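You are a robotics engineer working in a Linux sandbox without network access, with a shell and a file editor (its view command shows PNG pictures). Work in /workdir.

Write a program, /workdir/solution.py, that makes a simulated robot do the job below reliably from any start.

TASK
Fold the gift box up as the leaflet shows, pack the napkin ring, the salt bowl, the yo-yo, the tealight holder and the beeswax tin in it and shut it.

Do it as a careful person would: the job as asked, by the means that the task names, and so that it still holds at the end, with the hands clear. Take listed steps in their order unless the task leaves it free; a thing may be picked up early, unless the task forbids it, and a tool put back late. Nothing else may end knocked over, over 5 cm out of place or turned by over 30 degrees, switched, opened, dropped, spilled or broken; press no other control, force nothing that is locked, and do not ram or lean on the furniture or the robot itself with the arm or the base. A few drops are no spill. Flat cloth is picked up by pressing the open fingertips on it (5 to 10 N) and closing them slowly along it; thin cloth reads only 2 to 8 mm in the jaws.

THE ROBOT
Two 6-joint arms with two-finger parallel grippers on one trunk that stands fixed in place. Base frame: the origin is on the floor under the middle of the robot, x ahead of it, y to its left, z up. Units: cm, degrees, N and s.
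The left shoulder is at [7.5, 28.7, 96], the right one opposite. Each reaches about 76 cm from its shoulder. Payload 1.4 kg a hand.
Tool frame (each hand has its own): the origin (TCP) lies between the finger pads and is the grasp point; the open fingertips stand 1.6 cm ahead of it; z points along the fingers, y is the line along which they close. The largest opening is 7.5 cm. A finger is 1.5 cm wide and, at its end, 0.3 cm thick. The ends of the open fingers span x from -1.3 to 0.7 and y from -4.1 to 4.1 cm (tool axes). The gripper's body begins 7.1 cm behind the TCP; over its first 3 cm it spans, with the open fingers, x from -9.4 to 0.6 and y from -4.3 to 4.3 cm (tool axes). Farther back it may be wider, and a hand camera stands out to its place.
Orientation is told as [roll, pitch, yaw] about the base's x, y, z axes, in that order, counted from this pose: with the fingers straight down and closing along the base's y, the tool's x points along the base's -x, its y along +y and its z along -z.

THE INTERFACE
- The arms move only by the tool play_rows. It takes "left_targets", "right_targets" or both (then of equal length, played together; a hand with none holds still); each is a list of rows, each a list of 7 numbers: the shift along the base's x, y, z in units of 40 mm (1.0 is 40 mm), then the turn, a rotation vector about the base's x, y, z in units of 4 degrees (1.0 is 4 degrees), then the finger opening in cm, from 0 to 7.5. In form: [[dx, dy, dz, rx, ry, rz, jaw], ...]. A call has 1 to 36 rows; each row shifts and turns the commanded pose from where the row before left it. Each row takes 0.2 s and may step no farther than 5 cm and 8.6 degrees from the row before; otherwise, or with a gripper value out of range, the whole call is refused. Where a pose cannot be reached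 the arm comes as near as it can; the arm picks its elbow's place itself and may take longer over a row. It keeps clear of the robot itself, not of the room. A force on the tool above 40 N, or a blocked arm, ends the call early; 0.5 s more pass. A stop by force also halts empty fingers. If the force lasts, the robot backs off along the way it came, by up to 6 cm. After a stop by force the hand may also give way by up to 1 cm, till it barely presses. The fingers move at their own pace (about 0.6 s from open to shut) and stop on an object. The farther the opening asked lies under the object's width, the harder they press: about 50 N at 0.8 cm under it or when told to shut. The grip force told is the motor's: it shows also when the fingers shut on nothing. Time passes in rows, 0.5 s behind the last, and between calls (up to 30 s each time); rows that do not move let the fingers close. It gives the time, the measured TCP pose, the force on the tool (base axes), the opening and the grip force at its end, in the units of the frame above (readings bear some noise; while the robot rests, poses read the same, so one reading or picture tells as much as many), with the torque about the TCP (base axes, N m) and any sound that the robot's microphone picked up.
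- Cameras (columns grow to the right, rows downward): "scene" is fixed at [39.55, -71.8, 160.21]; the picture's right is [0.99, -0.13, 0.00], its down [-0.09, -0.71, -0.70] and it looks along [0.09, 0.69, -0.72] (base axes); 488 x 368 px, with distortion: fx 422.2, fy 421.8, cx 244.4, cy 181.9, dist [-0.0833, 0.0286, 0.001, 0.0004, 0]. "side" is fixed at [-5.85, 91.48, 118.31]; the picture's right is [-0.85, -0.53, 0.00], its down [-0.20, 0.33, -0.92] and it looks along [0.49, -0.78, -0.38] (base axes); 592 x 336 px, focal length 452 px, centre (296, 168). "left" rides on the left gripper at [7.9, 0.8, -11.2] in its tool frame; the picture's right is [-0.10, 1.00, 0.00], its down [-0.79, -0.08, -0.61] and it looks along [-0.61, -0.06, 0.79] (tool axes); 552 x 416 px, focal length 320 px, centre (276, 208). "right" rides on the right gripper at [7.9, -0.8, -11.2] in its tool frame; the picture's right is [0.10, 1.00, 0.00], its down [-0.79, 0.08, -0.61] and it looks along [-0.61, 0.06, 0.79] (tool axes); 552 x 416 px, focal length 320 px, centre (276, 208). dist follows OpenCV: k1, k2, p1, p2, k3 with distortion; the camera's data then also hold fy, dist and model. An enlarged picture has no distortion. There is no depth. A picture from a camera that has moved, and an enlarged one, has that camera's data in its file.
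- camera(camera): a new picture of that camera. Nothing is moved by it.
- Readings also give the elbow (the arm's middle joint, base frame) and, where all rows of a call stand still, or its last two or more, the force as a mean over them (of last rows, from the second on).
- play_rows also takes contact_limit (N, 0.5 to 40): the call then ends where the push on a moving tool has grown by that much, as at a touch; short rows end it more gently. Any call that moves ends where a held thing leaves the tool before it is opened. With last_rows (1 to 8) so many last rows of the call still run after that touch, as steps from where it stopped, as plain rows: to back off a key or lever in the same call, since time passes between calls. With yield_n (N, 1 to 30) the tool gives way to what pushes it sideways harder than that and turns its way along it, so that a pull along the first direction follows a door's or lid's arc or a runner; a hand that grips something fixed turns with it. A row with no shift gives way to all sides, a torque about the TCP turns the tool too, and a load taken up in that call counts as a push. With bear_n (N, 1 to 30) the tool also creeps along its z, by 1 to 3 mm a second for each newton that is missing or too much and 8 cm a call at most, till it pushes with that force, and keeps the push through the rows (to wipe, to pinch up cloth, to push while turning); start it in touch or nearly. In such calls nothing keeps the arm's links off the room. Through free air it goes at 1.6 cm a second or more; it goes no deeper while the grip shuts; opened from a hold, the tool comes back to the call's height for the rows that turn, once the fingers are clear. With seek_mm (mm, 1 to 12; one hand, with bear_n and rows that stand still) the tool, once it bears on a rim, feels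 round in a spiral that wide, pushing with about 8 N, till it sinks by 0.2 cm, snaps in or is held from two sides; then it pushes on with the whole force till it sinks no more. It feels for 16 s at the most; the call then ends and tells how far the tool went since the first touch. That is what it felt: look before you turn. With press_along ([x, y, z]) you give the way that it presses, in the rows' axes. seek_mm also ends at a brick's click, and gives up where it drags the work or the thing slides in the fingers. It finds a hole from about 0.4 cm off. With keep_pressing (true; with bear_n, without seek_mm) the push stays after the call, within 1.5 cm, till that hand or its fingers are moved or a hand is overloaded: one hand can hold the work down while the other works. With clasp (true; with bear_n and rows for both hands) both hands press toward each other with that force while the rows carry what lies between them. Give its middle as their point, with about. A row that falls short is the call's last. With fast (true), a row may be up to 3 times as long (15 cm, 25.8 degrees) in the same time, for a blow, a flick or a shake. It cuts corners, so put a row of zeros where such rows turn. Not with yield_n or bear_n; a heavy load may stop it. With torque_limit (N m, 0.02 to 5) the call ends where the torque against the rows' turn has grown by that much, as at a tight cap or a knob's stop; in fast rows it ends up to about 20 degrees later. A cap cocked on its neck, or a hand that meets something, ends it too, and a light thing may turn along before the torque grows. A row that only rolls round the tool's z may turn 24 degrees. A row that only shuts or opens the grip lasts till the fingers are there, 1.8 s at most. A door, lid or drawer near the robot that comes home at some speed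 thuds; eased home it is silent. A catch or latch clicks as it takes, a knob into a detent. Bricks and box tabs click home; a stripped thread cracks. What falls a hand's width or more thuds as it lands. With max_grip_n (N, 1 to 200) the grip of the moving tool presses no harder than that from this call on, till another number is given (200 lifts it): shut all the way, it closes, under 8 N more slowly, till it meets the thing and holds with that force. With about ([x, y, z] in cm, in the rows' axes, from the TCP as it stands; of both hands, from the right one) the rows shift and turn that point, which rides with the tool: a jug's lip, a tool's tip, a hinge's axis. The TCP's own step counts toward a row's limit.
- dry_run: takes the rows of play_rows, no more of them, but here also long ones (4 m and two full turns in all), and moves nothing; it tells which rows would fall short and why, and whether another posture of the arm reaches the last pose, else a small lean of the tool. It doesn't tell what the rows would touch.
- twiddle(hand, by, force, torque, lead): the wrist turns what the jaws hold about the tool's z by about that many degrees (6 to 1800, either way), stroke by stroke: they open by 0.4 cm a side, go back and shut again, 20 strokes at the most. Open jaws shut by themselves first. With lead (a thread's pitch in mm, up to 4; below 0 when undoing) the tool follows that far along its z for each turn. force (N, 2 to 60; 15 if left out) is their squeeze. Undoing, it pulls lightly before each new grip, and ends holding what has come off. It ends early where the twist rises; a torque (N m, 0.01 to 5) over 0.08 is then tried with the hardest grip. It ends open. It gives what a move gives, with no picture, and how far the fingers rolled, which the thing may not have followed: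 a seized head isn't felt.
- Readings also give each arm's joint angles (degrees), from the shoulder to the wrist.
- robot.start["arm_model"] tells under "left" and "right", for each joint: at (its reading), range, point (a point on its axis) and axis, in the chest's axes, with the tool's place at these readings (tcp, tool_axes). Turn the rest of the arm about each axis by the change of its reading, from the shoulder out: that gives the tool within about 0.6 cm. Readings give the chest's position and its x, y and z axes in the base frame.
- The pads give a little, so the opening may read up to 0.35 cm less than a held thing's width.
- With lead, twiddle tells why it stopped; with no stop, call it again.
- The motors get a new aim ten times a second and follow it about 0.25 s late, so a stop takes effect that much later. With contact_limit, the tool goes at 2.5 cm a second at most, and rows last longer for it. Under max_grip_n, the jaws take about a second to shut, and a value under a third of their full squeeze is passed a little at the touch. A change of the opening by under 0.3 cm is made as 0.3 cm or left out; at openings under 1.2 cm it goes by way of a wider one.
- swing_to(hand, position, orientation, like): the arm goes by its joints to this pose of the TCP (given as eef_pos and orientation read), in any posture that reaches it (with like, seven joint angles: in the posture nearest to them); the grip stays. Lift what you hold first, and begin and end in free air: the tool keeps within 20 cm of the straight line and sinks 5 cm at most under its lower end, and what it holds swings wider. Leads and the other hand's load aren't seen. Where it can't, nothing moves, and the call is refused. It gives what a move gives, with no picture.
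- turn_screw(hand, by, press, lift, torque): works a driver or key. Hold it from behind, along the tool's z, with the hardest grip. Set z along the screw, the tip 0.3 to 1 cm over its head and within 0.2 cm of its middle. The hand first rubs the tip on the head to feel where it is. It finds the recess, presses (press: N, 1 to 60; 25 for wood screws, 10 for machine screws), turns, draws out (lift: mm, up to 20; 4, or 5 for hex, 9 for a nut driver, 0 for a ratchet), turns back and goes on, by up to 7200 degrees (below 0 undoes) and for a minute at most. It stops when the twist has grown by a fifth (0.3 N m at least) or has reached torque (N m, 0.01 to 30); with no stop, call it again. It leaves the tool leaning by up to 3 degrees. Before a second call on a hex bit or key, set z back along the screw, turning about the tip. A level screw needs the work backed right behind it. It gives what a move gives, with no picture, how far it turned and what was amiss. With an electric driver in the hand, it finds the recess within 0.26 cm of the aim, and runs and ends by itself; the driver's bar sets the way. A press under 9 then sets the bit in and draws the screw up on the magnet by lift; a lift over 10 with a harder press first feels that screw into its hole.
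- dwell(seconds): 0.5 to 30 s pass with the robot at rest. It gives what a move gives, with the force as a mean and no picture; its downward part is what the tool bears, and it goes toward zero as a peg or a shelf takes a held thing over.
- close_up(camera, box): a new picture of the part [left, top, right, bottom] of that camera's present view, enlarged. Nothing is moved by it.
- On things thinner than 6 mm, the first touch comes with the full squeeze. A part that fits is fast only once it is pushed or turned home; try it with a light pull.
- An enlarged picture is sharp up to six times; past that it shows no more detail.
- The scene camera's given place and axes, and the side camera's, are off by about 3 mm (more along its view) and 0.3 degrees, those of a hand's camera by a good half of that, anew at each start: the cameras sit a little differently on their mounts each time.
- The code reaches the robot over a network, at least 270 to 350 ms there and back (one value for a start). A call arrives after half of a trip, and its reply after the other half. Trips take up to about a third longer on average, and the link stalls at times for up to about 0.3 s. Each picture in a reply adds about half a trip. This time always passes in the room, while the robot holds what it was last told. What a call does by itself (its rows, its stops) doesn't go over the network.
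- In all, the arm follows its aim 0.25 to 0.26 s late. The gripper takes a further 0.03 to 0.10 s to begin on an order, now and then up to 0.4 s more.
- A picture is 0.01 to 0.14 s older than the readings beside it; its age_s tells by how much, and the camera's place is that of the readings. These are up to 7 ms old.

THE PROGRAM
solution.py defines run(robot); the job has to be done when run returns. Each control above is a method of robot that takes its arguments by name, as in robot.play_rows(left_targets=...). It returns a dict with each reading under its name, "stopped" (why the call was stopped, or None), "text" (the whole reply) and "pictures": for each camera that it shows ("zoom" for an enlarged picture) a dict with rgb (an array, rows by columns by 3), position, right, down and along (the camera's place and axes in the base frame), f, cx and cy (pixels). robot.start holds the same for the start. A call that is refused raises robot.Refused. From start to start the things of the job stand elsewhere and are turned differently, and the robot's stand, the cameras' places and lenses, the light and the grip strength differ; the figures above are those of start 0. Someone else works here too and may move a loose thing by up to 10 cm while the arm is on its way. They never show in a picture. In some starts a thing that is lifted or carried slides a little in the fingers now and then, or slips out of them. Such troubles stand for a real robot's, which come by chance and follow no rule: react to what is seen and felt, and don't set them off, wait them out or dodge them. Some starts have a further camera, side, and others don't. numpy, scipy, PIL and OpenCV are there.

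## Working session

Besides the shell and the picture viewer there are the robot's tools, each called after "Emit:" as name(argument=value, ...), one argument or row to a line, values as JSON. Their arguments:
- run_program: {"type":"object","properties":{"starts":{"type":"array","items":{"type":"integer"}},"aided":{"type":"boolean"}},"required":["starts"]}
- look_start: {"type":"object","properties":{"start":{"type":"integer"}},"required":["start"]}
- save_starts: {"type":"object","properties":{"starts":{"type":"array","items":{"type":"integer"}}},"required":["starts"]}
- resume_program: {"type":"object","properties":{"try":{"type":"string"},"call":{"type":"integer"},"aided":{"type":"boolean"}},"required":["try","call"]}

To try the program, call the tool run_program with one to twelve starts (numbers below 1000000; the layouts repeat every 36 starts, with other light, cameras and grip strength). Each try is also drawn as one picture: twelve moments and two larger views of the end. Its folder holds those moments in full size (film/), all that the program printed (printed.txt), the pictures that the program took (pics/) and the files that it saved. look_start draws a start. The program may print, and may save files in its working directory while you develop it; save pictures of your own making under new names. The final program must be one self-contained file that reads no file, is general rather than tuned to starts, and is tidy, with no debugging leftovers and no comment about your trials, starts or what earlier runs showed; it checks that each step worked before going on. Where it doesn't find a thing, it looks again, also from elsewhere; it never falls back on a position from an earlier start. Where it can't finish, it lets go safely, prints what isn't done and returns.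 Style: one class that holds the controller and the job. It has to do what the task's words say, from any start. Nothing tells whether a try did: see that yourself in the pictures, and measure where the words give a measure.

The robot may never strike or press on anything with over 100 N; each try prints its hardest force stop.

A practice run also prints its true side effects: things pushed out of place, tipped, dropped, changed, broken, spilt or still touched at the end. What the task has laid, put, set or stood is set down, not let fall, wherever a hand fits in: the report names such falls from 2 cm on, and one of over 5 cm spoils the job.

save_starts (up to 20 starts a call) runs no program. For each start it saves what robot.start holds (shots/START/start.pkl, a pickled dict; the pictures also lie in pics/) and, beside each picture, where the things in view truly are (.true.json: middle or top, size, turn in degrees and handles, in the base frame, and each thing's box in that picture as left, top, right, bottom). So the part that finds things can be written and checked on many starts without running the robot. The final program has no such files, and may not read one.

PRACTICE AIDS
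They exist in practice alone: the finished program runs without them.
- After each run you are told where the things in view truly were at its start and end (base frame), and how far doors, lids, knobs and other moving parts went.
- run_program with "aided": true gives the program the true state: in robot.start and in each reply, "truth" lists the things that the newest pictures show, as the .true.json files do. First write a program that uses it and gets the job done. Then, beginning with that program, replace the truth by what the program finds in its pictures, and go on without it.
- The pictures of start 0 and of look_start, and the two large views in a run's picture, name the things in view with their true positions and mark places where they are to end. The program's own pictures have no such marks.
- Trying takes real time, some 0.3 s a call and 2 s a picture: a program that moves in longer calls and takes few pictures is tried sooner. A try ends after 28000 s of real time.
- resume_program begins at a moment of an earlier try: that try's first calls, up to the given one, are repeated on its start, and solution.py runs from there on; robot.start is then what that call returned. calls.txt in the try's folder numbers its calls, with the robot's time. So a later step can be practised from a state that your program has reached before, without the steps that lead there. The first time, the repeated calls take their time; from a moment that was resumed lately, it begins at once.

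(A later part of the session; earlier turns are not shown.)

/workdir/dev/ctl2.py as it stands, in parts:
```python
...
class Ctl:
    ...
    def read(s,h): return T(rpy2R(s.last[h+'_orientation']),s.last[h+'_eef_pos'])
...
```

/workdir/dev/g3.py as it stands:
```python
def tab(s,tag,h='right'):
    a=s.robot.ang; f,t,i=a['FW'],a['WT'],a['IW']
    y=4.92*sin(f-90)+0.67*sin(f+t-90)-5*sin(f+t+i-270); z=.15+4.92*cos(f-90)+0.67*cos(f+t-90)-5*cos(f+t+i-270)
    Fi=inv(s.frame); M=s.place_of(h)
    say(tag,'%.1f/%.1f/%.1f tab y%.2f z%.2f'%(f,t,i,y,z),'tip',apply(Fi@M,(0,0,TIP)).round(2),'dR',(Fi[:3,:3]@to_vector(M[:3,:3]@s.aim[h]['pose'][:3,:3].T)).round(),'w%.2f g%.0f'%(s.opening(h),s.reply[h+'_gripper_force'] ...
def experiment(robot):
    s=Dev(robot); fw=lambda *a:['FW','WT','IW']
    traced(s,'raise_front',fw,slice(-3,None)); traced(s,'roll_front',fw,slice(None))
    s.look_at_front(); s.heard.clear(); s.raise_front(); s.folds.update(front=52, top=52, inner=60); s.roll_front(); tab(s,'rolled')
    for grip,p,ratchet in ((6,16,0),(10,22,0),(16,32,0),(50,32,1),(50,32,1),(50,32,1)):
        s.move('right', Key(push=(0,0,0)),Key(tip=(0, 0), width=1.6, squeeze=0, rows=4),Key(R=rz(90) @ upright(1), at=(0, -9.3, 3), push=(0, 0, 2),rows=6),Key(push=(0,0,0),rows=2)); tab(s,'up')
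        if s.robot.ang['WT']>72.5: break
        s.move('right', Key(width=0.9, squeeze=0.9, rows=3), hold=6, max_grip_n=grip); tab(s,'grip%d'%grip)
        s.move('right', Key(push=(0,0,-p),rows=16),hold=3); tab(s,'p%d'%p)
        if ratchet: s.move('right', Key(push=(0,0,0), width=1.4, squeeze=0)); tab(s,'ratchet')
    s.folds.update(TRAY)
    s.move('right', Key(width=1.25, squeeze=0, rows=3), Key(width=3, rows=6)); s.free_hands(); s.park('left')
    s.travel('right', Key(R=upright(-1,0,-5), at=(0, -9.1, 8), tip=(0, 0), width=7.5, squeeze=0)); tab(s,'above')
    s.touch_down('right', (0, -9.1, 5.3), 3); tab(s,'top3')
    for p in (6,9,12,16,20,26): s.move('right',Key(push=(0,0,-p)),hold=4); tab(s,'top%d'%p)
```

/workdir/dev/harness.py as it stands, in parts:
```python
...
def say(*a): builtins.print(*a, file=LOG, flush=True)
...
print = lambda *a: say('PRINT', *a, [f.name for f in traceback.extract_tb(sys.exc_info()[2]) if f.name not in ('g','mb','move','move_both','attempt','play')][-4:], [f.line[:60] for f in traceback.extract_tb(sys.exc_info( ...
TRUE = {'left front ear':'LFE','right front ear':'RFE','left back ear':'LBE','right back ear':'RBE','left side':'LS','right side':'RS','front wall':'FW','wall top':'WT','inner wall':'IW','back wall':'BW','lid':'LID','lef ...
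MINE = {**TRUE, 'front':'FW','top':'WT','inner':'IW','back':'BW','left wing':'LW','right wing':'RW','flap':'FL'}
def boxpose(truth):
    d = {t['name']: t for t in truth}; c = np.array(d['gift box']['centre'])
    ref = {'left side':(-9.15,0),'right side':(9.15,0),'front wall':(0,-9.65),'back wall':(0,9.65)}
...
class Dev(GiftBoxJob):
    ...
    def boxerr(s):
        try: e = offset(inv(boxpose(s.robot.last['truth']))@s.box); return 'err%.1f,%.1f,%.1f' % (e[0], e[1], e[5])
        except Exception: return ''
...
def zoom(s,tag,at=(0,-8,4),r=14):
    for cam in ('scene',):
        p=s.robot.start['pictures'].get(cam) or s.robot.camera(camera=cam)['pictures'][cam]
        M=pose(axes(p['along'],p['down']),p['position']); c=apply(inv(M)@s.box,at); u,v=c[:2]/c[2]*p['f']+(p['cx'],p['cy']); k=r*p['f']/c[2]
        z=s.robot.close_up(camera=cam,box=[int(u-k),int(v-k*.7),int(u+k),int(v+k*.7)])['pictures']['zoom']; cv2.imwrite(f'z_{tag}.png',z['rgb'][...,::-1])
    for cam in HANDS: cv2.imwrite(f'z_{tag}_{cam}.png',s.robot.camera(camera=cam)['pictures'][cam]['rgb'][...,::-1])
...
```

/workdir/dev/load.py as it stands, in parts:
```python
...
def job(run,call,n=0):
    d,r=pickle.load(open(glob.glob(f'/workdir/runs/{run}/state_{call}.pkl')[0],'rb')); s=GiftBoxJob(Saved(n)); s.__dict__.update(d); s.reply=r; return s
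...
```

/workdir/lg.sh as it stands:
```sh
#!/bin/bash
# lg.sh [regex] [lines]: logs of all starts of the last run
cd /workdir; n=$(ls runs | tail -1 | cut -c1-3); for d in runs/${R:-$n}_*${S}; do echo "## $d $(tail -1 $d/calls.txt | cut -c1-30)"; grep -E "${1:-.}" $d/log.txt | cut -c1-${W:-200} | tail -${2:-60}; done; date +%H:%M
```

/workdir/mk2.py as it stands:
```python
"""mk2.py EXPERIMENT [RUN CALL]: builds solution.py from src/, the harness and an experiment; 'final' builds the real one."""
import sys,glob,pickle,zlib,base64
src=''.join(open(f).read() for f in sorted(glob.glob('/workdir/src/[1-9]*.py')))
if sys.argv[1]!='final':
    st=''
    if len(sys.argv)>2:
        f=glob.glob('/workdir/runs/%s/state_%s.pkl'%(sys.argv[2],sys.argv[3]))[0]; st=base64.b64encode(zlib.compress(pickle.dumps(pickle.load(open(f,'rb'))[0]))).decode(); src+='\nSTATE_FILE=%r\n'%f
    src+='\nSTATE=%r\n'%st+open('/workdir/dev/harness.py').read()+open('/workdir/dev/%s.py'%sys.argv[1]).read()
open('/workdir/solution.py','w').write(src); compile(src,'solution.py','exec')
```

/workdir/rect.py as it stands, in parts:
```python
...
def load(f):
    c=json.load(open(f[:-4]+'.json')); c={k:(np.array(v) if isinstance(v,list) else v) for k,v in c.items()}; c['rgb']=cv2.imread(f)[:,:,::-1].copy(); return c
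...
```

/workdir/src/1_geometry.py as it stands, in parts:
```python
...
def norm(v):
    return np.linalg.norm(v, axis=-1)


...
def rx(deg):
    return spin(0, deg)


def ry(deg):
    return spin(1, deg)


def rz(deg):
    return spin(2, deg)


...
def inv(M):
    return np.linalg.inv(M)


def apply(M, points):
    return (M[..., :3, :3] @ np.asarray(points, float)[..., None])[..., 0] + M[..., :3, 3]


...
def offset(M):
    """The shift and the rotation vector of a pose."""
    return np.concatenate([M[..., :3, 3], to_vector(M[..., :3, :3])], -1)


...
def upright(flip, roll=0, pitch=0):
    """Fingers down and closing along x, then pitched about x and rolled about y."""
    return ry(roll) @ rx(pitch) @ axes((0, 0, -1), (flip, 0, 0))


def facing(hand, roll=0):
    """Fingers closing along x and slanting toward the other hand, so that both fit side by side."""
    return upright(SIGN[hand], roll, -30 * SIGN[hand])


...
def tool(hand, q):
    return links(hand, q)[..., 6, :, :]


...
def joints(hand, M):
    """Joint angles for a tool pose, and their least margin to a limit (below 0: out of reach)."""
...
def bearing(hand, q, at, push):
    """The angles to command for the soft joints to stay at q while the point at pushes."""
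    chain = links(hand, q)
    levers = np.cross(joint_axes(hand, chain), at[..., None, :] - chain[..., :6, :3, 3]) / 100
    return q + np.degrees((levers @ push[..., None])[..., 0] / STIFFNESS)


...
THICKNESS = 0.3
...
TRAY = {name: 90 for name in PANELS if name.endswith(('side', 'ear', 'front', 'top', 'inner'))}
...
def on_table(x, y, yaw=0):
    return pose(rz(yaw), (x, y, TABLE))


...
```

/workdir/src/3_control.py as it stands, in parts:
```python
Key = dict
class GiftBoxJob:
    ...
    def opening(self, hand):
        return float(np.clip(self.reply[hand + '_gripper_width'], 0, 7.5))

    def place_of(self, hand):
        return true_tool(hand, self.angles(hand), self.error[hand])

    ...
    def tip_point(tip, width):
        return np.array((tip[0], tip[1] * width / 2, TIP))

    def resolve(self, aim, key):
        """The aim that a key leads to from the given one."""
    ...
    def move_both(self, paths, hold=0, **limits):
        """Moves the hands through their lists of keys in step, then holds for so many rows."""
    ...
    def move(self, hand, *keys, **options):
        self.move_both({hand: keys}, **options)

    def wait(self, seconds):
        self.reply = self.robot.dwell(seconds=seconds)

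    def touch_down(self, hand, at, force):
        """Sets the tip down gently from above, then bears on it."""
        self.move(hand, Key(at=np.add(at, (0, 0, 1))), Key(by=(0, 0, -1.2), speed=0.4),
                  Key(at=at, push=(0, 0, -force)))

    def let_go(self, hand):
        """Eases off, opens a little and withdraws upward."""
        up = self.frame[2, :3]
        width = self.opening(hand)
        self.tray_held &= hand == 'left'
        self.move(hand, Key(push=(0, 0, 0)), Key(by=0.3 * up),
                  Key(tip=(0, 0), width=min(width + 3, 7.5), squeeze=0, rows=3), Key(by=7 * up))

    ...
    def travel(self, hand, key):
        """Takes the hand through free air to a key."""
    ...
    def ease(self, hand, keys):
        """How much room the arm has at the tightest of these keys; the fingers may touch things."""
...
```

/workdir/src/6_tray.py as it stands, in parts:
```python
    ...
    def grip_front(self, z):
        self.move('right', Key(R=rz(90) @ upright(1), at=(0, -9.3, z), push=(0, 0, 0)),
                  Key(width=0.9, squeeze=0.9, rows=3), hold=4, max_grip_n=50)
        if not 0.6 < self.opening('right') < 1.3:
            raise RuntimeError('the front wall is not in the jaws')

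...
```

```bash
cd /workdir; cat > /tmp/t1.py <<'E'
exec(open('/workdir/dev/load.py').read())
s=job('104_start8',602,8); s.folds.update(TRAY); s.backdrop=s.backdrop+(30,0,0)
def R(yaw,lean): return rx(-5)@ry(-lean)@rz(90+yaw)@upright(1)
for l in (36,24,18): print(R(82,l)[:,2],-7.5*R(82,l)[:,1])
for b in ((35,7.5),(39,7.5),(42.2,7.2),(48.2,-1)):
    s.frame=s.box=on_table(*b)
    ks=[Key(R=R(*a),at=(-0.6,-8.9,2),tip=(0.6,1),width=7.5,push=(0,-4,0)) for a in ((0,5),(12,12),(25,18),(50,30),(82,36))]
    ks+=[Key(R=R(y,r),at=(6.3,-9.3,5.2),tip=(0,-1),width=7.5,push=(p/3,-5,-p)) for y,r,p in ((82,24,6),(86,18,24))]
    print(b,np.round([s.ease('right',[k]) for k in ks],1),s.ease('left',[Key(R=facing('left'),at=(0,13,z),tip=(.6,0),width=7,push=(0,0,-16)) for z in (8,.3)]))
    for p in ((6,-5,-24),(8,-5,-24),(10,-5,-24),(10,-6,-30)):
        a=s.resolve(s.aim['right'],Key(ks[-1],push=p)); q=joints('right',a['pose'])[0]; qq=bearing('right',q,apply(s.box,ks[-1]['at']),a['push']); d=offset(inv(a['pose'])@tool('right',qq)); print('  ',p,q.round(),(qq-q).round(1),norm(d[:3]).round(1),norm(d[3:]).round(1))
E
python3 /tmp/t1.py
```

```text
[ 0.59 -0.07 -0.81] [ 6.01 -0.66  4.44]
[ 0.41 -0.08 -0.91] [ 6.78 -0.78  3.1 ]
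[ 0.31 -0.08 -0.95] [ 7.06 -0.84  2.38]
(35, 7.5) [ 7.7  6.9  7.   8.1  8.8 10.2 10.8] 5.97421592665706
   (6, -5, -24) [ 52.  45.  89.  39. 107. -36.] [-2.5  7.2  4.1  2.6 -7.6  1.1] 9.3 16.0
   (8, -5, -24) [ 52.  45.  89.  39. 107. -36.] [-2.9  7.1  3.8  0.9 -6.3  0.5] 8.6 13.6
   (10, -5, -24) [ 52.  45.  89.  39. 107. -36.] [-3.3  6.9  3.5 -0.7 -5.   0. ] 7.9 11.4
   (10, -6, -30) [ 52.  45.  89.  39. 107. -36.] [-3.5  8.8  4.7  0.9 -8.   0.6] 10.5 16.9
(39, 7.5) [ 8.6  8.4  8.8  9.5  8.8 10.2 10.4] 5.974215926657128
   (6, -5, -24) [ 48.  49.  80.  42. 107. -40.] [-2.6  7.7  4.3  3.1 -7.5  1.1] 10.2 17.0
   (8, -5, -24) [ 48.  49.  80.  42. 107. -40.] [-3.   7.6  3.9  1.3 -6.2  0.5] 9.5 14.5
   (10, -5, -24) [ 48.  49.  80.  42. 107. -40.] [-3.4  7.4  3.6 -0.4 -5.   0. ] 8.8 12.1
   (10, -6, -30) [ 48.  49.  80.  42. 107. -40.] [-3.7  9.5  4.9  1.4 -8.   0.6] 11.7 18.0
(42.2, 7.2) [ 7.3  8.4  8.8  9.5  8.8 10.2  9.6] 5.974215926657128
   (6, -5, -24) [ 45.  54.  72.  44. 106. -43.] [-2.7  8.1  4.4  3.5 -7.3  1.1] 11.0 17.7
   (8, -5, -24) [ 45.  54.  72.  44. 106. -43.] [-3.1  8.   4.1  1.6 -6.2  0.5] 10.2 15.2
   (10, -5, -24) [ 45.  54.  72.  44. 106. -43.] [-3.5  7.8  3.7 -0.2 -5.1  0. ] 9.5 12.8
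   (10, -6, -30) [ 45.  54.  72.  44. 106. -43.] [-3.8  9.9  5.   1.8 -7.9  0.6] 12.6 18.9
(48.2, -1) [ 6.7  8.4  8.8  9.5  8.8 10.2 10.8] 5.974215926656671
   (6, -5, -24) [ 33.  52.  77.  39. 104. -55.] [-2.6  8.2  4.4  4.9 -6.6  1.1] 11.6 18.8
   (8, -5, -24) [ 33.  52.  77.  39. 104. -55.] [-2.9  8.   4.   2.7 -5.8  0.5] 10.7 16.0
   (10, -5, -24) [ 33.  52.  77.  39. 104. -55.] [-3.1  7.8  3.6  0.5 -5.   0. ] 9.8 13.2
   (10, -6, -30) [ 33.  52.  77.  39. 104. -55.] [-3.5 10.   5.   3.2 -7.5  0.6] 13.2 19.9
```

```bash
cd /workdir; python3 - <<'E'
s=open('dev/g3.py').read(); s=s[:s.index("    for grip,p,ratchet")]
s+='''    def R(yaw,lean): return rx(-5)@ry(-lean)@rz(90+yaw)@upright(1)
    def log(t): tab(s,t); say('     ',s.boxerr(),*[apply(inv(s.frame)@s.place_of('right'),s.tip_point(t,s.opening('right'))).round(1) for t in ((.6,1),(0,-1))])
    s.folds.update(TRAY)
    s.let_go('left'); s.travel('left', Key(R=facing('left'), at=(0, 13, 8), tip=(0.6, 0), width=7, squeeze=0)); s.touch_down('left', (0, 13, THICKNESS), 16); log('left')
    s.move('right',Key(R=R(0,5),at=(-0.6,-8.9,1.8),tip=(0.6,1),width=1.3,squeeze=0,push=(0,-4,0),rows=4),Key(width=7.5,rows=12)); log('open')
    for a in ((25,18),(50,30),(82,36)): s.move('right',Key(R=R(*a))); log('yaw%d'%a[0])
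    s.move('right',Key(R=R(82,26),turn=2),hold=2); log('land'); zoom(s,'land')
    s.move('right',Key(R=R(83,24),tip=(0,-1),push=(2,-5,-6),rows=4),Key(R=R(84,18),turn=1.5),hold=2); log('p6')
    for p in (10,14,18,22,26,30):
        s.move('right',Key(R=R(86,18),push=(0.38*p,-6,-p),rows=3),hold=4); log('p%d'%p)
'''
open('dev/g3.py','w').write(s)
E
python3 mk2.py g3 104_start8 602
```

```text
(no output)
```

Emit:
resume_program(
  try="104_start8",
  call=602,
  aided=true,
)

```text
start 8: the program ran to its end; ended at 1760 s after 37 calls; force stops 0; side effects: gift box front is still touched; gift box roll is still touched; gift box inner is still touched; gift box back is still touched; picture: runs/110_start8/film.png
truly, at the start (base frame, cm): gift box middle [32.2, 19.5, 74.1], turned -23.0 degrees; napkin ring middle [24.9, -5.5, 75.2], turned 85.0 degrees; gift box inside top [32.2, 19.7, 74.3], turned -23.0 degrees; salt bowl middle [46.3, -17.5, 75.2], turned 118.0 degrees; yo-yo middle [22.2, -25.1, 75.2], turned 98.0 degrees; tealight holder middle [30.7, -21.7, 75.2], turned 23.0 degrees; beeswax tin middle [40.8, -6.9, 75.0], turned 109.0 degrees; gift box front wall middle [27.4, 8.4, 74.1], turned to -0.0 degrees (shut 90.0, open 0.0); gift box wall top middle [26.3, 5.8, 74.1], turned to -0.0 degrees (shut 90.0, open 0.0); gift box right front ear middle [38.0, 3.7, 74.1], turned to -0.0 degrees (shut 90.0, open 0.0); gift box inner wall middle [25.2, 3.3, 74.1], turned to 0.0 degrees (shut 90.0, open 0.0); gift box right side middle [42.9, 15.0, 74.1], turned to 0.0 degrees (shut 90.0, open 0.0); gift box left front ear middle [16.7, 12.9, 74.1], turned to -0.0 degrees (shut 90.0, open 0.0); gift box left side middle [21.5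, 24.1, 74.1], turned to 0.0 degrees (shut 90.0, open 0.0); gift box back wall middle [36.9, 30.7, 74.1], turned to -0.0 degrees (shut 90.0, open 0.0); gift box right back ear middle [47.6, 26.1, 74.1], turned to 0.0 degrees (shut 90.0, open 0.0)
truly, at the end (base frame, cm): gift box middle [36.4, 8.2, 74.1], turned 7.0 degrees; napkin ring middle [20.3, -14.4, 76.2], turned 162.0 degrees; gift box inside top [36.3, 8.3, 74.3], turned 7.0 degrees; salt bowl middle [46.3, -17.5, 75.2], turned 118.0 degrees; yo-yo middle [60.1, -16.6, 75.2], turned -22.0 degrees; tealight holder middle [52.9, -11.2, 75.2], turned 31.0 degrees; beeswax tin middle [53.0, -22.4, 75.0], turned 79.0 degrees; gift box wall top middle [37.4, -1.1, 79.2], turned to 67.2 degrees (shut 90.0, open 0.0); gift box back wall middle [35.0, 20.2, 74.1], turned to -0.0 degrees (shut 90.0, open 0.0); gift box inner wall middle [37.4, -0.8, 76.9], turned to 112.7 degrees (shut 90.0, open 0.0); gift box front wall middle [37.5, -1.4, 76.6], turned to 90.5 degrees (shut 90.0, open 0.0); gift box right front ear middle [43.7, -0.4, 76.7], turned to 90.0 degrees (shut 90.0, open 0.0); gift box right back ear middle [41.8, 18.1, 76.7], turned to 91.1 degrees (shut 90.0, open 0.0); gift box left back ear middle [29.0, 16.7, 76.6], turned to 89.4 degrees (shut 90.0, open 0.0); gift box left front ear middle [31.3, -1.8, 76.6], turned to 90.0 degrees (shut 90.0, open 0.0); gift box lid middle [33.7, 31.7, 74.1], turned to 0.0 degrees (shut 90.0, open 0.0)
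truly, parts that move: gift box front wall turns from 90 (shut) to 0 (open) degrees: -0 at the start, -0 to 90.7 on the way, 90.5 at the end; gift box wall top turns from 90 (shut) to 0 (open) degrees: -0 at the start, -0 to 78 on the way, 67.2 at the end; gift box right front ear turns from 90 (shut) to 0 (open) degrees: -0 at the start, -0 to 96.6 on the way, 90 at the end; gift box inner wall turns from 90 (shut) to 0 (open) degrees: 0 at the start, 0 to 115.6 on the way, 112.7 at the end; gift box right side turns from 90 (shut) to 0 (open) degrees: 0 at the start, 0 to 88.3 on the way, 88.1 at the end; gift box left front ear turns from 90 (shut) to 0 (open) degrees: -0 at the start, -0 to 92.9 on the way, 90 at the end; gift box left side turns from 90 (shut) to 0 (open) degrees: 0 at the start, 0 to 92 on the way, 91.7 at the end; gift box back wall turns from 90 (shut) to 0 (open) degrees: -0 at the start, -0 to 8 on the way, -0 at the end
```

```bash
cd /workdir; ./lg.sh
```

```text
## runs/110_start8 639 1760.3 s play_rows
 look 606 r t tab 0.64!FW!WT!IW 0.70!FW!WT 0.79 1.00 (35.2,8.1,-0) err-0.2,-0.4,-0.4 
raise_front 1/0/-0w0.0F3 26/8/7w0.2F16 91/43/13w6.0F6
roll_front 90/71/51w5.6F4 88/78/73w3.5F4 90/68/112w1.2F4 90/65/115w0.9F2
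rolled 90.5/64.6/115.2 tab y0.62 z0.35 tip [ 0.2  -9.2   1.23] dR [0. 0. 0.] w0.92 g28 F [1. 0. 2.]
left 90.5/64.2/115.6 tab y0.62 z0.36 tip [ 0.23 -9.08  1.23] dR [1. 0. 0.] w0.90 g27 F [ 1. -1.  2.]
      err0.1,-0.9,-1.1 [-0.4 -8.6  1.2] [ 0.2 -9.5  1.3]
open 90.2/66.3/113.6 tab y0.62 z0.34 tip [  0.18 -12.72   1.92] dR [-0. -1.  0.] w7.50 g0 F [ 1.  6. -1.]
      err0.1,-0.8,-1.1 [-0.4 -9.   1.5] [  0.2 -16.5   2.3]
yaw25 90.2/66.3/113.6 tab y0.62 z0.34 tip [  1.59 -12.06   2.59] dR [-0. -0.  0.] w7.50 g0 F [ 2.  4. -2.]
      err0.1,-0.8,-1.1 [-0.4 -9.   1.6] [  3.1 -15.4   3.4]
yaw50 90.2/66.3/113.6 tab y0.62 z0.34 tip [  2.38 -10.81   3.48] dR [ 0. -0. -0.] w7.50 g0 F [ 2.  6. -2.]
      err0.1,-0.8,-1.1 [-0.4 -9.   1.7] [  4.8 -13.1   5.1]
yaw82 90.5/67.9/112.1 tab y0.62 z0.32 tip [ 2.65 -9.    4.01] dR [ 5.  0. -6.] w7.50 g0 F [1. 4. 2.]
      err0.1,-0.8,-1.4 [-0.4 -8.8  1.8] [ 5.6 -9.8  6.2]
land 90.5/67.8/112.1 tab y0.63 z0.32 tip [ 4.02 -9.51  4.37] dR [ 0. -4. -4.] w7.50 g0 F [1. 1. 1.]
      err-0.8,-0.3,-5.6 [ 0.7 -9.5  2.5] [  7.2 -10.1   6.3]
p6 90.5/66.8/113.1 tab y0.63 z0.33 tip [ 4.09 -9.82  3.58] dR [ 1. -4. -7.] w7.50 g1 F [0. 2. 2.]
      err-1.0,-0.1,-6.1 [ 0.6 -9.7  2.2] [  7.5 -10.5   5. ]
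p10 90.5/66.7/113.2 tab y0.63 z0.33 tip [ 4.28 -9.91  3.52] dR [ 1. -4. -8.] w7.50 g0 F [-0.  4.  7.]
      err-1.1,-0.0,-6.7 [ 0.8 -9.8  2.1] [  7.7 -10.6   4.9]
p14 90.5/66.7/113.2 tab y0.63 z0.33 tip [ 4.3  -9.93  3.48] dR [ 1. -4. -8.] w7.50 g0 F [-1.  4. 12.]
      err-1.1,-0.0,-6.7 [ 0.8 -9.8  2.1] [  7.7 -10.6   4.9]
p18 90.5/66.9/113.0 tab y0.63 z0.33 tip [ 4.29 -9.93  3.43] dR [ 1. -4. -8.] w7.50 g0 F [-2.  4. 16.]
      err-1.1,-0.0,-6.7 [ 0.8 -9.9  2.1] [  7.7 -10.6   4.8]
p22 90.5/67.1/112.8 tab y0.63 z0.33 tip [  4.27 -10.     3.29] dR [ 1. -4. -8.] w7.50 g0 F [-4.  5. 19.]
      err-1.1,-0.0,-6.7 [ 0.7 -9.9  1.9] [  7.7 -10.7   4.7]
p26 90.5/67.1/112.8 tab y0.63 z0.33 tip [ 4.31 -9.99  3.25] dR [ 2. -4. -8.] w7.50 g1 F [-6.  4. 22.]
      err-1.2,-0.0,-6.7 [ 0.8 -9.9  1.9] [  7.7 -10.7   4.6]
p30 90.5/67.2/112.7 tab y0.63 z0.32 tip [  4.29 -10.06   3.15] dR [ 1. -4. -8.] w7.50 g0 F [-8.  2. 25.]
      err-1.2,-0.0,-7.0 [  0.8 -10.    1.8] [  7.7 -10.7   4.5]
06:16
```

```bash
cd /workdir; python3 mont.py 2 1300 runs/110_start8/z_land.png runs/110_start8/z_land_right.png; cat mont.py
```

```text
import cv2, numpy as np, sys
import json,os
def rd(f):
    i=cv2.imread(f); j=f[:-4]+'.json'
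    if os.path.exists(j) and json.load(open(j))['down'][2]>0: i=i[::-1,::-1].copy()
    return i
def mont(files,out,cols=3,w=None):
    ims=[rd(f) if isinstance(f,str) else f for f in files]
    if w: ims=[cv2.resize(i,(w,int(i.shape[0]*w/i.shape[1])),interpolation=cv2.INTER_AREA) for i in ims]
    H=max(i.shape[0] for i in ims);W=max(i.shape[1] for i in ims)
    rows=(len(ims)+cols-1)//cols
    g=np.zeros((rows*H,cols*W,3),np.uint8)
    for k,i in enumerate(ims):
        i=i.copy()
        if isinstance(files[k],str): cv2.putText(i,files[k].split('/')[-1][:-4],(3,14),0,0.5,(0,255,255),1)
        g[k//cols*H:k//cols*H+i.shape[0],k%cols*W:k%cols*W+i.shape[1]]=i
    cv2.imwrite(out,g)
if __name__=='__main__':
    mont(sys.argv[3:],'pics/m.png',int(sys.argv[1]),int(sys.argv[2]) or None)
```

View /workdir/pics/m.png

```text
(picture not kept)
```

```bash
cd /workdir; python3 - <<'E'
s=open('dev/g3.py').read(); s=s[:s.index("    s.folds.update(TRAY)")]
s+='''    s.folds.update(TRAY)
    s.move('right', Key(tip=(0, 0), push=(0,0,0), width=1.5, squeeze=0, rows=4),Key(R=rz(90) @ upright(1), at=(0, -9.3, 3.2), push=(0, 0, 2),rows=6),Key(push=(0,0,0),rows=2)); s.grip_front(3); log('grip')
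    s.let_go('left'); s.travel('left', Key(R=facing('left'), at=(0, 13, 8), tip=(0.6, 0), width=7, squeeze=0)); s.touch_down('left', (0, 13, THICKNESS), 16); log('left')
    s.move('right',Key(R=R(0,5),tip=(0.6,1),width=1.3,squeeze=0,push=(0,-5,-1),rows=4),Key(width=7.5,rows=12)); log('open')
    s.move('right',*[Key(R=R(*a)) for a in ((25,18),(50,30),(83,34))]); log('yaw')
    s.move('right',Key(R=R(83,18),turn=1.5),hold=2); log('land'); zoom(s,'land')
    for p in (6,10,14,18,22,26,30):
        s.move('right',Key(R=R(83+min(p,16)/5,18),tip=(0,-1),push=(0.33*p,-6,-p),rows=3),hold=4); log('p%d'%p)
'''
open('dev/g3.py','w').write(s)
E
python3 mk2.py g3 104_start8 602
```

```text
(no output)
```

Emit:
resume_program(
  try="104_start8",
  call=602,
  aided=true,
)

```text
start 8: the program ran to its end; ended at 1765 s after 37 calls; force stops 0; side effects: gift box roll is still touched; gift box inner is still touched; gift box back is still touched; picture: runs/111_start8/film.png
truly, at the start (base frame, cm): gift box middle [32.2, 19.5, 74.1], turned -23.0 degrees; napkin ring middle [24.9, -5.5, 75.2], turned 85.0 degrees; gift box inside top [32.2, 19.7, 74.3], turned -23.0 degrees; salt bowl middle [46.3, -17.5, 75.2], turned 118.0 degrees; yo-yo middle [22.2, -25.1, 75.2], turned 98.0 degrees; tealight holder middle [30.7, -21.7, 75.2], turned 23.0 degrees; beeswax tin middle [40.8, -6.9, 75.0], turned 109.0 degrees; gift box front wall middle [27.4, 8.4, 74.1], turned to -0.0 degrees (shut 90.0, open 0.0); gift box wall top middle [26.3, 5.8, 74.1], turned to -0.0 degrees (shut 90.0, open 0.0); gift box right front ear middle [38.0, 3.7, 74.1], turned to -0.0 degrees (shut 90.0, open 0.0); gift box inner wall middle [25.2, 3.3, 74.1], turned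 to 0.0 degrees (shut 90.0, open 0.0); gift box right side middle [42.9, 15.0, 74.1], turned to 0.0 degrees (shut 90.0, open 0.0); gift box left front ear middle [16.7, 12.9, 74.1], turned to -0.0 degrees (shut 90.0, open 0.0); gift box left side middle [21.5, 24.1, 74.1], turned to 0.0 degrees (shut 90.0, open 0.0); gift box back wall middle [36.9, 30.7, 74.1], turned to -0.0 degrees (shut 90.0, open 0.0); gift box right back ear middle [47.6, 26.1, 74.1], turned to 0.0 degrees (shut 90.0, open 0.0)
truly, at the end (base frame, cm): gift box middle [35.2, 8.8, 74.1], turned 1.0 degrees; napkin ring middle [20.3, -14.4, 76.2], turned 162.0 degrees; gift box inside top [35.2, 8.9, 74.3], turned 1.0 degrees; salt bowl middle [46.3, -17.5, 75.2], turned 118.0 degrees; yo-yo middle [60.1, -16.6, 75.2], turned -22.0 degrees; tealight holder middle [52.9, -11.2, 75.2], turned 31.0 degrees; beeswax tin middle [53.0, -22.4, 75.0], turned 79.0 degrees; gift box back wall middle [35.0, 20.9, 74.1], turned to -0.0 degrees (shut 90.0, open 0.0); gift box wall top middle [35.3, -0.6, 79.2], turned to 71.8 degrees (shut 90.0, open 0.0); gift box inner wall middle [35.3, 0.0, 76.9], turned to 101.5 degrees (shut 90.0, open 0.0); gift box front wall middle [35.3, -0.9, 76.6], turned to 89.3 degrees (shut 90.0, open 0.0); gift box right front ear middle [41.6, -0.5, 76.7], turned to 89.6 degrees (shut 90.0, open 0.0); gift box right back ear middle [41.5, 18.1, 76.7], turned to 91.1 degrees (shut 90.0, open 0.0); gift box left back ear middle [28.6, 18.0, 76.7], turned to 89.4 degrees (shut 90.0, open 0.0); gift box left front ear middle [29.0, -0.6, 76.7], turned to 89.6 degrees (shut 90.0, open 0.0); gift box lid middle [34.9, 32.5, 74.2], turned to 0.0 degrees (shut 90.0, open 0.0)
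truly, parts that move: gift box front wall turns from 90 (shut) to 0 (open) degrees: -0 at the start, -0 to 90.7 on the way, 89.3 at the end; gift box wall top turns from 90 (shut) to 0 (open) degrees: -0 at the start, -0 to 98.4 on the way, 71.8 at the end; gift box right front ear turns from 90 (shut) to 0 (open) degrees: -0 at the start, -0 to 96.2 on the way, 89.6 at the end; gift box inner wall turns from 90 (shut) to 0 (open) degrees: 0 at the start, 0 to 109.8 on the way, 101.5 at the end; gift box right side turns from 90 (shut) to 0 (open) degrees: 0 at the start, 0 to 90.5 on the way, 88.4 at the end; gift box left front ear turns from 90 (shut) to 0 (open) degrees: -0 at the start, -0 to 92.6 on the way, 89.6 at the end; gift box left side turns from 90 (shut) to 0 (open) degrees: 0 at the start, 0 to 92 on the way, 91.4 at the end; gift box back wall turns from 90 (shut) to 0 (open) degrees: -0 at the start, -0.5 to 8.8 on the way, -0 at the end
```

```bash
cd /workdir; ./lg.sh
```

```text
## runs/111_start8 639 1765.2 s play_rows
 look 606 r  0.79!IW 0.66!FW!WT 0.71!FW!WT 0.76 1.00 (35.2,8.1,-0) err-0.2,-0.4,-0.4 
raise_front 0/-0/-0w0.0F0 25/8/7w0.2F17 91/41/13w6.0F6
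roll_front 91/98/20w5.6F5 90/98/49w3.5F7 90/97/60w2.7F2 90/70/110w0.9F4
rolled 90.5/70.4/109.7 tab y0.62 z0.29 tip [ 0.25 -9.09  1.5 ] dR [ 1. -0.  0.] w0.90 g31 F [-1. -2.  4.]
grip 90.0/70.3/109.8 tab y0.62 z0.30 tip [-0.07 -9.23  2.96] dR [0. 0. 0.] w0.86 g37 F [-1.  1.  1.]
      err0.2,-0.8,-1.0 [-0.7 -8.8  3. ] [-0.1 -9.7  3. ]
left 90.0/70.3/109.8 tab y0.62 z0.30 tip [-0.06 -9.24  2.95] dR [0. 0. 0.] w0.86 g37 F [ 0.  0. -0.]
      err0.1,-0.8,-1.0 [-0.7 -8.8  3. ] [-0.1 -9.7  2.9]
open 89.3/71.3/102.1 tab y1.21 z0.33 tip [ -0.04 -12.54   2.89] dR [-0. -0.  0.] w7.50 g0 F [ 2.  8. -2.]
      err0.1,-0.7,-0.7 [-0.7 -8.8  2.5] [ -0.  -16.3   3.2]
yaw 89.3/71.3/102.2 tab y1.20 z0.33 tip [ 2.41 -8.52  4.63] dR [-0.  0.  0.] w7.50 g0 F [0. 6. 0.]
      err0.1,-0.7,-0.7 [-0.7 -8.9  2.5] [ 5.5 -8.8  6.7]
land 89.3/71.3/102.2 tab y1.20 z0.33 tip [ 2.95 -8.69  4.47] dR [-0. -0.  0.] w7.50 g0 F [-1.  4.  2.]
      err0.1,-0.7,-0.7 [-0.7 -8.9  3.3] [ 6.5 -9.   5.7]
p6 89.3/71.4/102.0 tab y1.21 z0.33 tip [ 3.01 -8.77  4.39] dR [ 0. -0. -1.] w7.50 g0 F [-3.  8. 10.]
      err0.1,-0.7,-0.7 [-0.6 -9.   3.2] [ 6.5 -9.1  5.6]
p10 89.3/71.5/101.9 tab y1.21 z0.33 tip [ 3.   -8.77  4.31] dR [ 1. -1. -2.] w7.50 g0 F [-5.  6. 12.]
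      err0.1,-0.7,-0.7 [-0.6 -9.   3.1] [ 6.5 -9.1  5.5]
p14 89.3/71.6/101.8 tab y1.21 z0.33 tip [ 2.99 -8.74  4.24] dR [ 1. -0. -3.] w7.50 g0 F [-6.  7. 16.]
      err0.1,-0.7,-0.7 [-0.6 -9.   3.1] [ 6.5 -9.1  5.4]
p18 89.3/71.6/101.8 tab y1.21 z0.33 tip [ 2.97 -8.72  4.16] dR [ 1. -0. -3.] w7.50 g0 F [-8.  4. 20.]
      err0.1,-0.7,-0.7 [-0.6 -9.   3. ] [ 6.5 -9.1  5.4]
p22 89.3/71.7/101.7 tab y1.21 z0.33 tip [ 2.91 -8.83  4.02] dR [ 1. -0. -3.] w7.50 g0 F [-8.  6. 23.]
      err0.0,-0.7,-0.7 [-0.7 -9.1  2.9] [ 6.5 -9.2  5.2]
p26 89.3/71.7/101.6 tab y1.22 z0.33 tip [ 2.88 -8.87  3.95] dR [ 1. -0. -3.] w7.50 g0 F [-9.  5. 26.]
      err0.0,-0.7,-0.7 [-0.7 -9.1  2.8] [ 6.4 -9.2  5.1]
p30 89.3/71.8/101.5 tab y1.22 z0.33 tip [ 2.78 -9.    3.52] dR [ 1.  0. -3.] w7.50 g0 F [-9.  6. 29.]
      err-0.0,-0.7,-1.0 [-0.8 -9.2  2.4] [ 6.3 -9.4  4.7]
06:24
```

```bash
cd /workdir; python3 - <<'E'
s=open('dev/g3.py').read(); s=s[:s.index("    s.folds.update(TRAY)")]
s+='''    s.folds.update(TRAY)
    s.move('right', Key(tip=(0, 0), push=(0,0,0), width=1.5, squeeze=0, rows=4),Key(R=rz(90) @ upright(1), at=(0, -9.3, 2.9), push=(0, 0, 2),rows=6),Key(push=(0,0,0),rows=2)); s.grip_front(2.7); log('grip')
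    s.let_go('left'); s.travel('left', Key(R=facing('left'), at=(0, 13, 8), tip=(0.6, 0), width=7, squeeze=0)); s.touch_down('left', (0, 13, THICKNESS), 20)
    s.move_both({'left':[Key(push=(0,5,-20))],'right':[Key(push=(0,-11,0))]},hold=2); log('left')
    s.move('right',Key(R=R(0,5),tip=(0.6,1),width=1.3,squeeze=0,rows=4),Key(width=7.5,rows=20)); log('open')
    s.move('right',*[Key(R=R(*a)) for a in ((25,18),(50,30),(83,36))]); log('yaw')
    s.move('right',Key(R=R(83,20),turn=1.5),hold=2); log('land')
    for p in (6,10,14,18,22,26,30):
        s.move('right',Key(R=R(83+min(p,16)/4,20),tip=(0,-1),push=(0.33*p,-8,-p),rows=3),hold=4); log('p%d'%p)
    s.move('right',Key(R=R(83,20),push=(0,0,0)),Key(by=(0,0.5,7))); log('off'); s.wait(10); log('later')
'''
open('dev/g3.py','w').write(s)
E
python3 mk2.py g3 104_start8 602
```

```text
(no output)
```

Emit:
resume_program(
  try="104_start8",
  call=602,
  aided=true,
)

```text
start 8: the program ran to its end; ended at 1781 s after 36 calls; force stops 0; side effects: gift box back is still touched; picture: runs/112_start8/film.png
truly, at the start (base frame, cm): gift box middle [32.2, 19.5, 74.1], turned -23.0 degrees; napkin ring middle [24.9, -5.5, 75.2], turned 85.0 degrees; gift box inside top [32.2, 19.7, 74.3], turned -23.0 degrees; salt bowl middle [46.3, -17.5, 75.2], turned 118.0 degrees; yo-yo middle [22.2, -25.1, 75.2], turned 98.0 degrees; tealight holder middle [30.7, -21.7, 75.2], turned 23.0 degrees; beeswax tin middle [40.8, -6.9, 75.0], turned 109.0 degrees; gift box front wall middle [27.4, 8.4, 74.1], turned to -0.0 degrees (shut 90.0, open 0.0); gift box wall top middle [26.3, 5.8, 74.1], turned to -0.0 degrees (shut 90.0, open 0.0); gift box right front ear middle [38.0, 3.7, 74.1], turned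 to -0.0 degrees (shut 90.0, open 0.0); gift box inner wall middle [25.2, 3.3, 74.1], turned to 0.0 degrees (shut 90.0, open 0.0); gift box right side middle [42.9, 15.0, 74.1], turned to 0.0 degrees (shut 90.0, open 0.0); gift box left front ear middle [16.7, 12.9, 74.1], turned to -0.0 degrees (shut 90.0, open 0.0); gift box left side middle [21.5, 24.1, 74.1], turned to 0.0 degrees (shut 90.0, open 0.0); gift box back wall middle [36.9, 30.7, 74.1], turned to -0.0 degrees (shut 90.0, open 0.0); gift box right back ear middle [47.6, 26.1, 74.1], turned to 0.0 degrees (shut 90.0, open 0.0)
truly, at the end (base frame, cm): gift box middle [35.3, 8.6, 74.1], turned 1.0 degrees; napkin ring middle [20.3, -14.4, 76.2], turned 162.0 degrees; gift box inside top [35.3, 8.7, 74.3], turned 1.0 degrees; salt bowl middle [46.3, -17.5, 75.2], turned 118.0 degrees; yo-yo middle [60.1, -16.6, 75.2], turned -22.0 degrees; tealight holder middle [52.9, -11.2, 75.2], turned 31.0 degrees; beeswax tin middle [53.0, -22.4, 75.0], turned 79.0 degrees; gift box back wall middle [35.1, 20.7, 74.1], turned to -0.0 degrees (shut 90.0, open 0.0); gift box right back ear middle [41.6, 17.9, 76.6], turned to 91.1 degrees (shut 90.0, open 0.0); gift box left back ear middle [28.8, 17.8, 76.5], turned to 89.3 degrees (shut 90.0, open 0.0); gift box wall top middle [35.5, -0.8, 79.1], turned to 89.9 degrees (shut 90.0, open 0.0); gift box inner wall middle [35.5, -0.4, 76.6], turned to 89.3 degrees (shut 90.0, open 0.0); gift box front wall middle [35.5, -1.1, 76.6], turned to 89.4 degrees (shut 90.0, open 0.0); gift box right front ear middle [41.8, -0.7, 76.6], turned to 89.6 degrees (shut 90.0, open 0.0); gift box lid middle [34.9, 32.3, 74.2], turned to 0.1 degrees (shut 90.0, open 0.0); gift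 box left front ear middle [29.3, -0.9, 76.5], turned to 89.6 degrees (shut 90.0, open 0.0)
truly, parts that move: gift box front wall turns from 90 (shut) to 0 (open) degrees: -0 at the start, -0 to 90.7 on the way, 89.4 at the end; gift box wall top turns from 90 (shut) to 0 (open) degrees: -0 at the start, -0 to 98.4 on the way, 89.9 at the end; gift box right front ear turns from 90 (shut) to 0 (open) degrees: -0 at the start, -0 to 96.3 on the way, 89.6 at the end; gift box inner wall turns from 90 (shut) to 0 (open) degrees: 0 at the start, 0 to 109.7 on the way, 89.3 at the end; gift box right side turns from 90 (shut) to 0 (open) degrees: 0 at the start, 0 to 90.5 on the way, 88.4 at the end; gift box left front ear turns from 90 (shut) to 0 (open) degrees: -0 at the start, -0 to 92.9 on the way, 89.6 at the end; gift box left side turns from 90 (shut) to 0 (open) degrees: 0 at the start, 0 to 92 on the way, 91.5 at the end; gift box back wall turns from 90 (shut) to 0 (open) degrees: -0 at the start, -0.6 to 8.1 on the way, -0 at the end
```

```bash
cd /workdir; ./lg.sh
```

```text
## runs/112_start8 638 1781.2 s dwell
 look 606 r 78!IW 0.64!FW!WT!IW 0.72!FW!WT 0.80 1.00 (35.2,8.1,-0) err-0.2,-0.4,-0.4 
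raise_front 1/-0/-0w0.0F1 25/8/7w0.2F15 91/42/13w6.0F5
roll_front 91/98/19w5.6F5 90/98/48w3.5F5 90/96/60w2.7F2 90/70/110w0.9F3
rolled 90.5/70.4/109.7 tab y0.62 z0.29 tip [ 0.21 -9.17  1.63] dR [ 1. -0.  0.] w0.92 g30 F [0. 0. 3.]
grip 89.9/70.8/109.3 tab y0.62 z0.29 tip [-0.06 -9.33  2.61] dR [0. 0. 0.] w0.86 g37 F [-0.  1.  0.]
      err0.1,-0.7,-1.1 [-0.7 -8.9  2.6] [-0.1 -9.8  2.6]
left 89.9/71.0/109.1 tab y0.62 z0.29 tip [ 0.04 -9.84  2.54] dR [-1.  0.  0.] w0.86 g37 F [-0. 10.  1.]
      err0.1,-0.7,-0.8 [-0.6 -9.4  2.5] [  0.  -10.3   2.6]
open 89.6/79.2/101.2 tab y0.62 z0.20 tip [  0.05 -13.26   2.72] dR [-2. -0.  1.] w7.50 g0 F [ 0. 11. -1.]
      err-0.0,-0.6,-1.1 [-0.6 -9.6  2.2] [  0.1 -17.    3.2]
yaw 89.6/79.2/101.2 tab y0.62 z0.20 tip [ 2.54 -9.16  4.58] dR [-1.  0. -0.] w7.50 g0 F [ 1.  9. -1.]
      err-0.0,-0.6,-1.1 [-0.6 -9.5  2.4] [ 5.6 -9.4  6.8]
land 89.6/79.3/101.1 tab y0.62 z0.20 tip [ 2.92 -9.3   4.26] dR [-2. -1.  0.] w7.50 g0 F [-2.  9.  1.]
      err-0.1,-0.5,-1.3 [-0.6 -9.6  2.9] [ 6.4 -9.6  5.6]
   > 630 heard: click, click
p6 89.6/81.3/99.1 tab y0.63 z0.18 tip [ 2.87 -9.26  4.14] dR [-1. -1. -2.] w7.50 g0 F [-3.  7.  7.]
      err-0.1,-0.5,-1.3 [-0.7 -9.5  2.8] [ 6.3 -9.6  5.5]
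p10 89.6/81.3/99.1 tab y0.63 z0.18 tip [ 2.86 -9.27  4.06] dR [-0. -1. -3.] w7.50 g0 F [-5.  8. 11.]
      err-0.1,-0.5,-1.3 [-0.7 -9.5  2.8] [ 6.3 -9.6  5.4]
p14 89.6/83.0/97.4 tab y0.63 z0.16 tip [ 2.83 -9.29  3.98] dR [-0. -1. -4.] w7.50 g0 F [-6.  8. 15.]
      err-0.1,-0.5,-1.3 [-0.7 -9.5  2.7] [ 6.3 -9.6  5.3]
p18 89.5/85.9/94.6 tab y0.62 z0.12 tip [ 2.74 -9.34  3.82] dR [ 0. -0. -4.] w7.50 g0 F [-7.  8. 18.]
      err-0.1,-0.5,-1.3 [-0.8 -9.6  2.5] [ 6.2 -9.7  5.1]
p22 89.5/89.7/90.9 tab y0.62 z0.08 tip [ 2.67 -9.46  3.67] dR [ 0. -0. -4.] w7.50 g0 F [-10.   7.  21.]
      err-0.1,-0.5,-1.3 [-0.9 -9.7  2.4] [ 6.2 -9.8  5. ]
p26 89.5/90.4/90.2 tab y0.62 z0.07 tip [ 2.67 -9.46  3.59] dR [ 0. -0. -4.] w7.50 g0 F [-11.   7.  26.]
      err-0.1,-0.5,-1.3 [-0.9 -9.7  2.3] [ 6.2 -9.8  4.9]
p30 89.5/91.2/89.3 tab y0.63 z0.06 tip [ 2.61 -9.56  3.18] dR [ 0.  0. -4.] w7.50 g0 F [-10.   7.  28.]
      err-0.1,-0.5,-1.3 [-1.  -9.8  1.9] [ 6.1 -9.9  4.5]
off 89.4/89.9/89.2 tab y0.75 z0.08 tip [ 2.98 -8.2  11.06] dR [-0. -0. -0.] w7.50 g0 F [-1.  0. -2.]
      err-0.1,-0.5,-1.3 [-0.6 -8.4  9.8] [ 6.5 -8.5 12.4]
later 89.4/89.9/89.3 tab y0.74 z0.08 tip [ 2.99 -8.18 11.11] dR [-0. -0. -0.] w7.50 g0 F [-0.  0. -1.]
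      err-0.1,-0.5,-1.3 [-0.6 -8.4  9.8] [ 6.5 -8.5 12.4]
06:33
```

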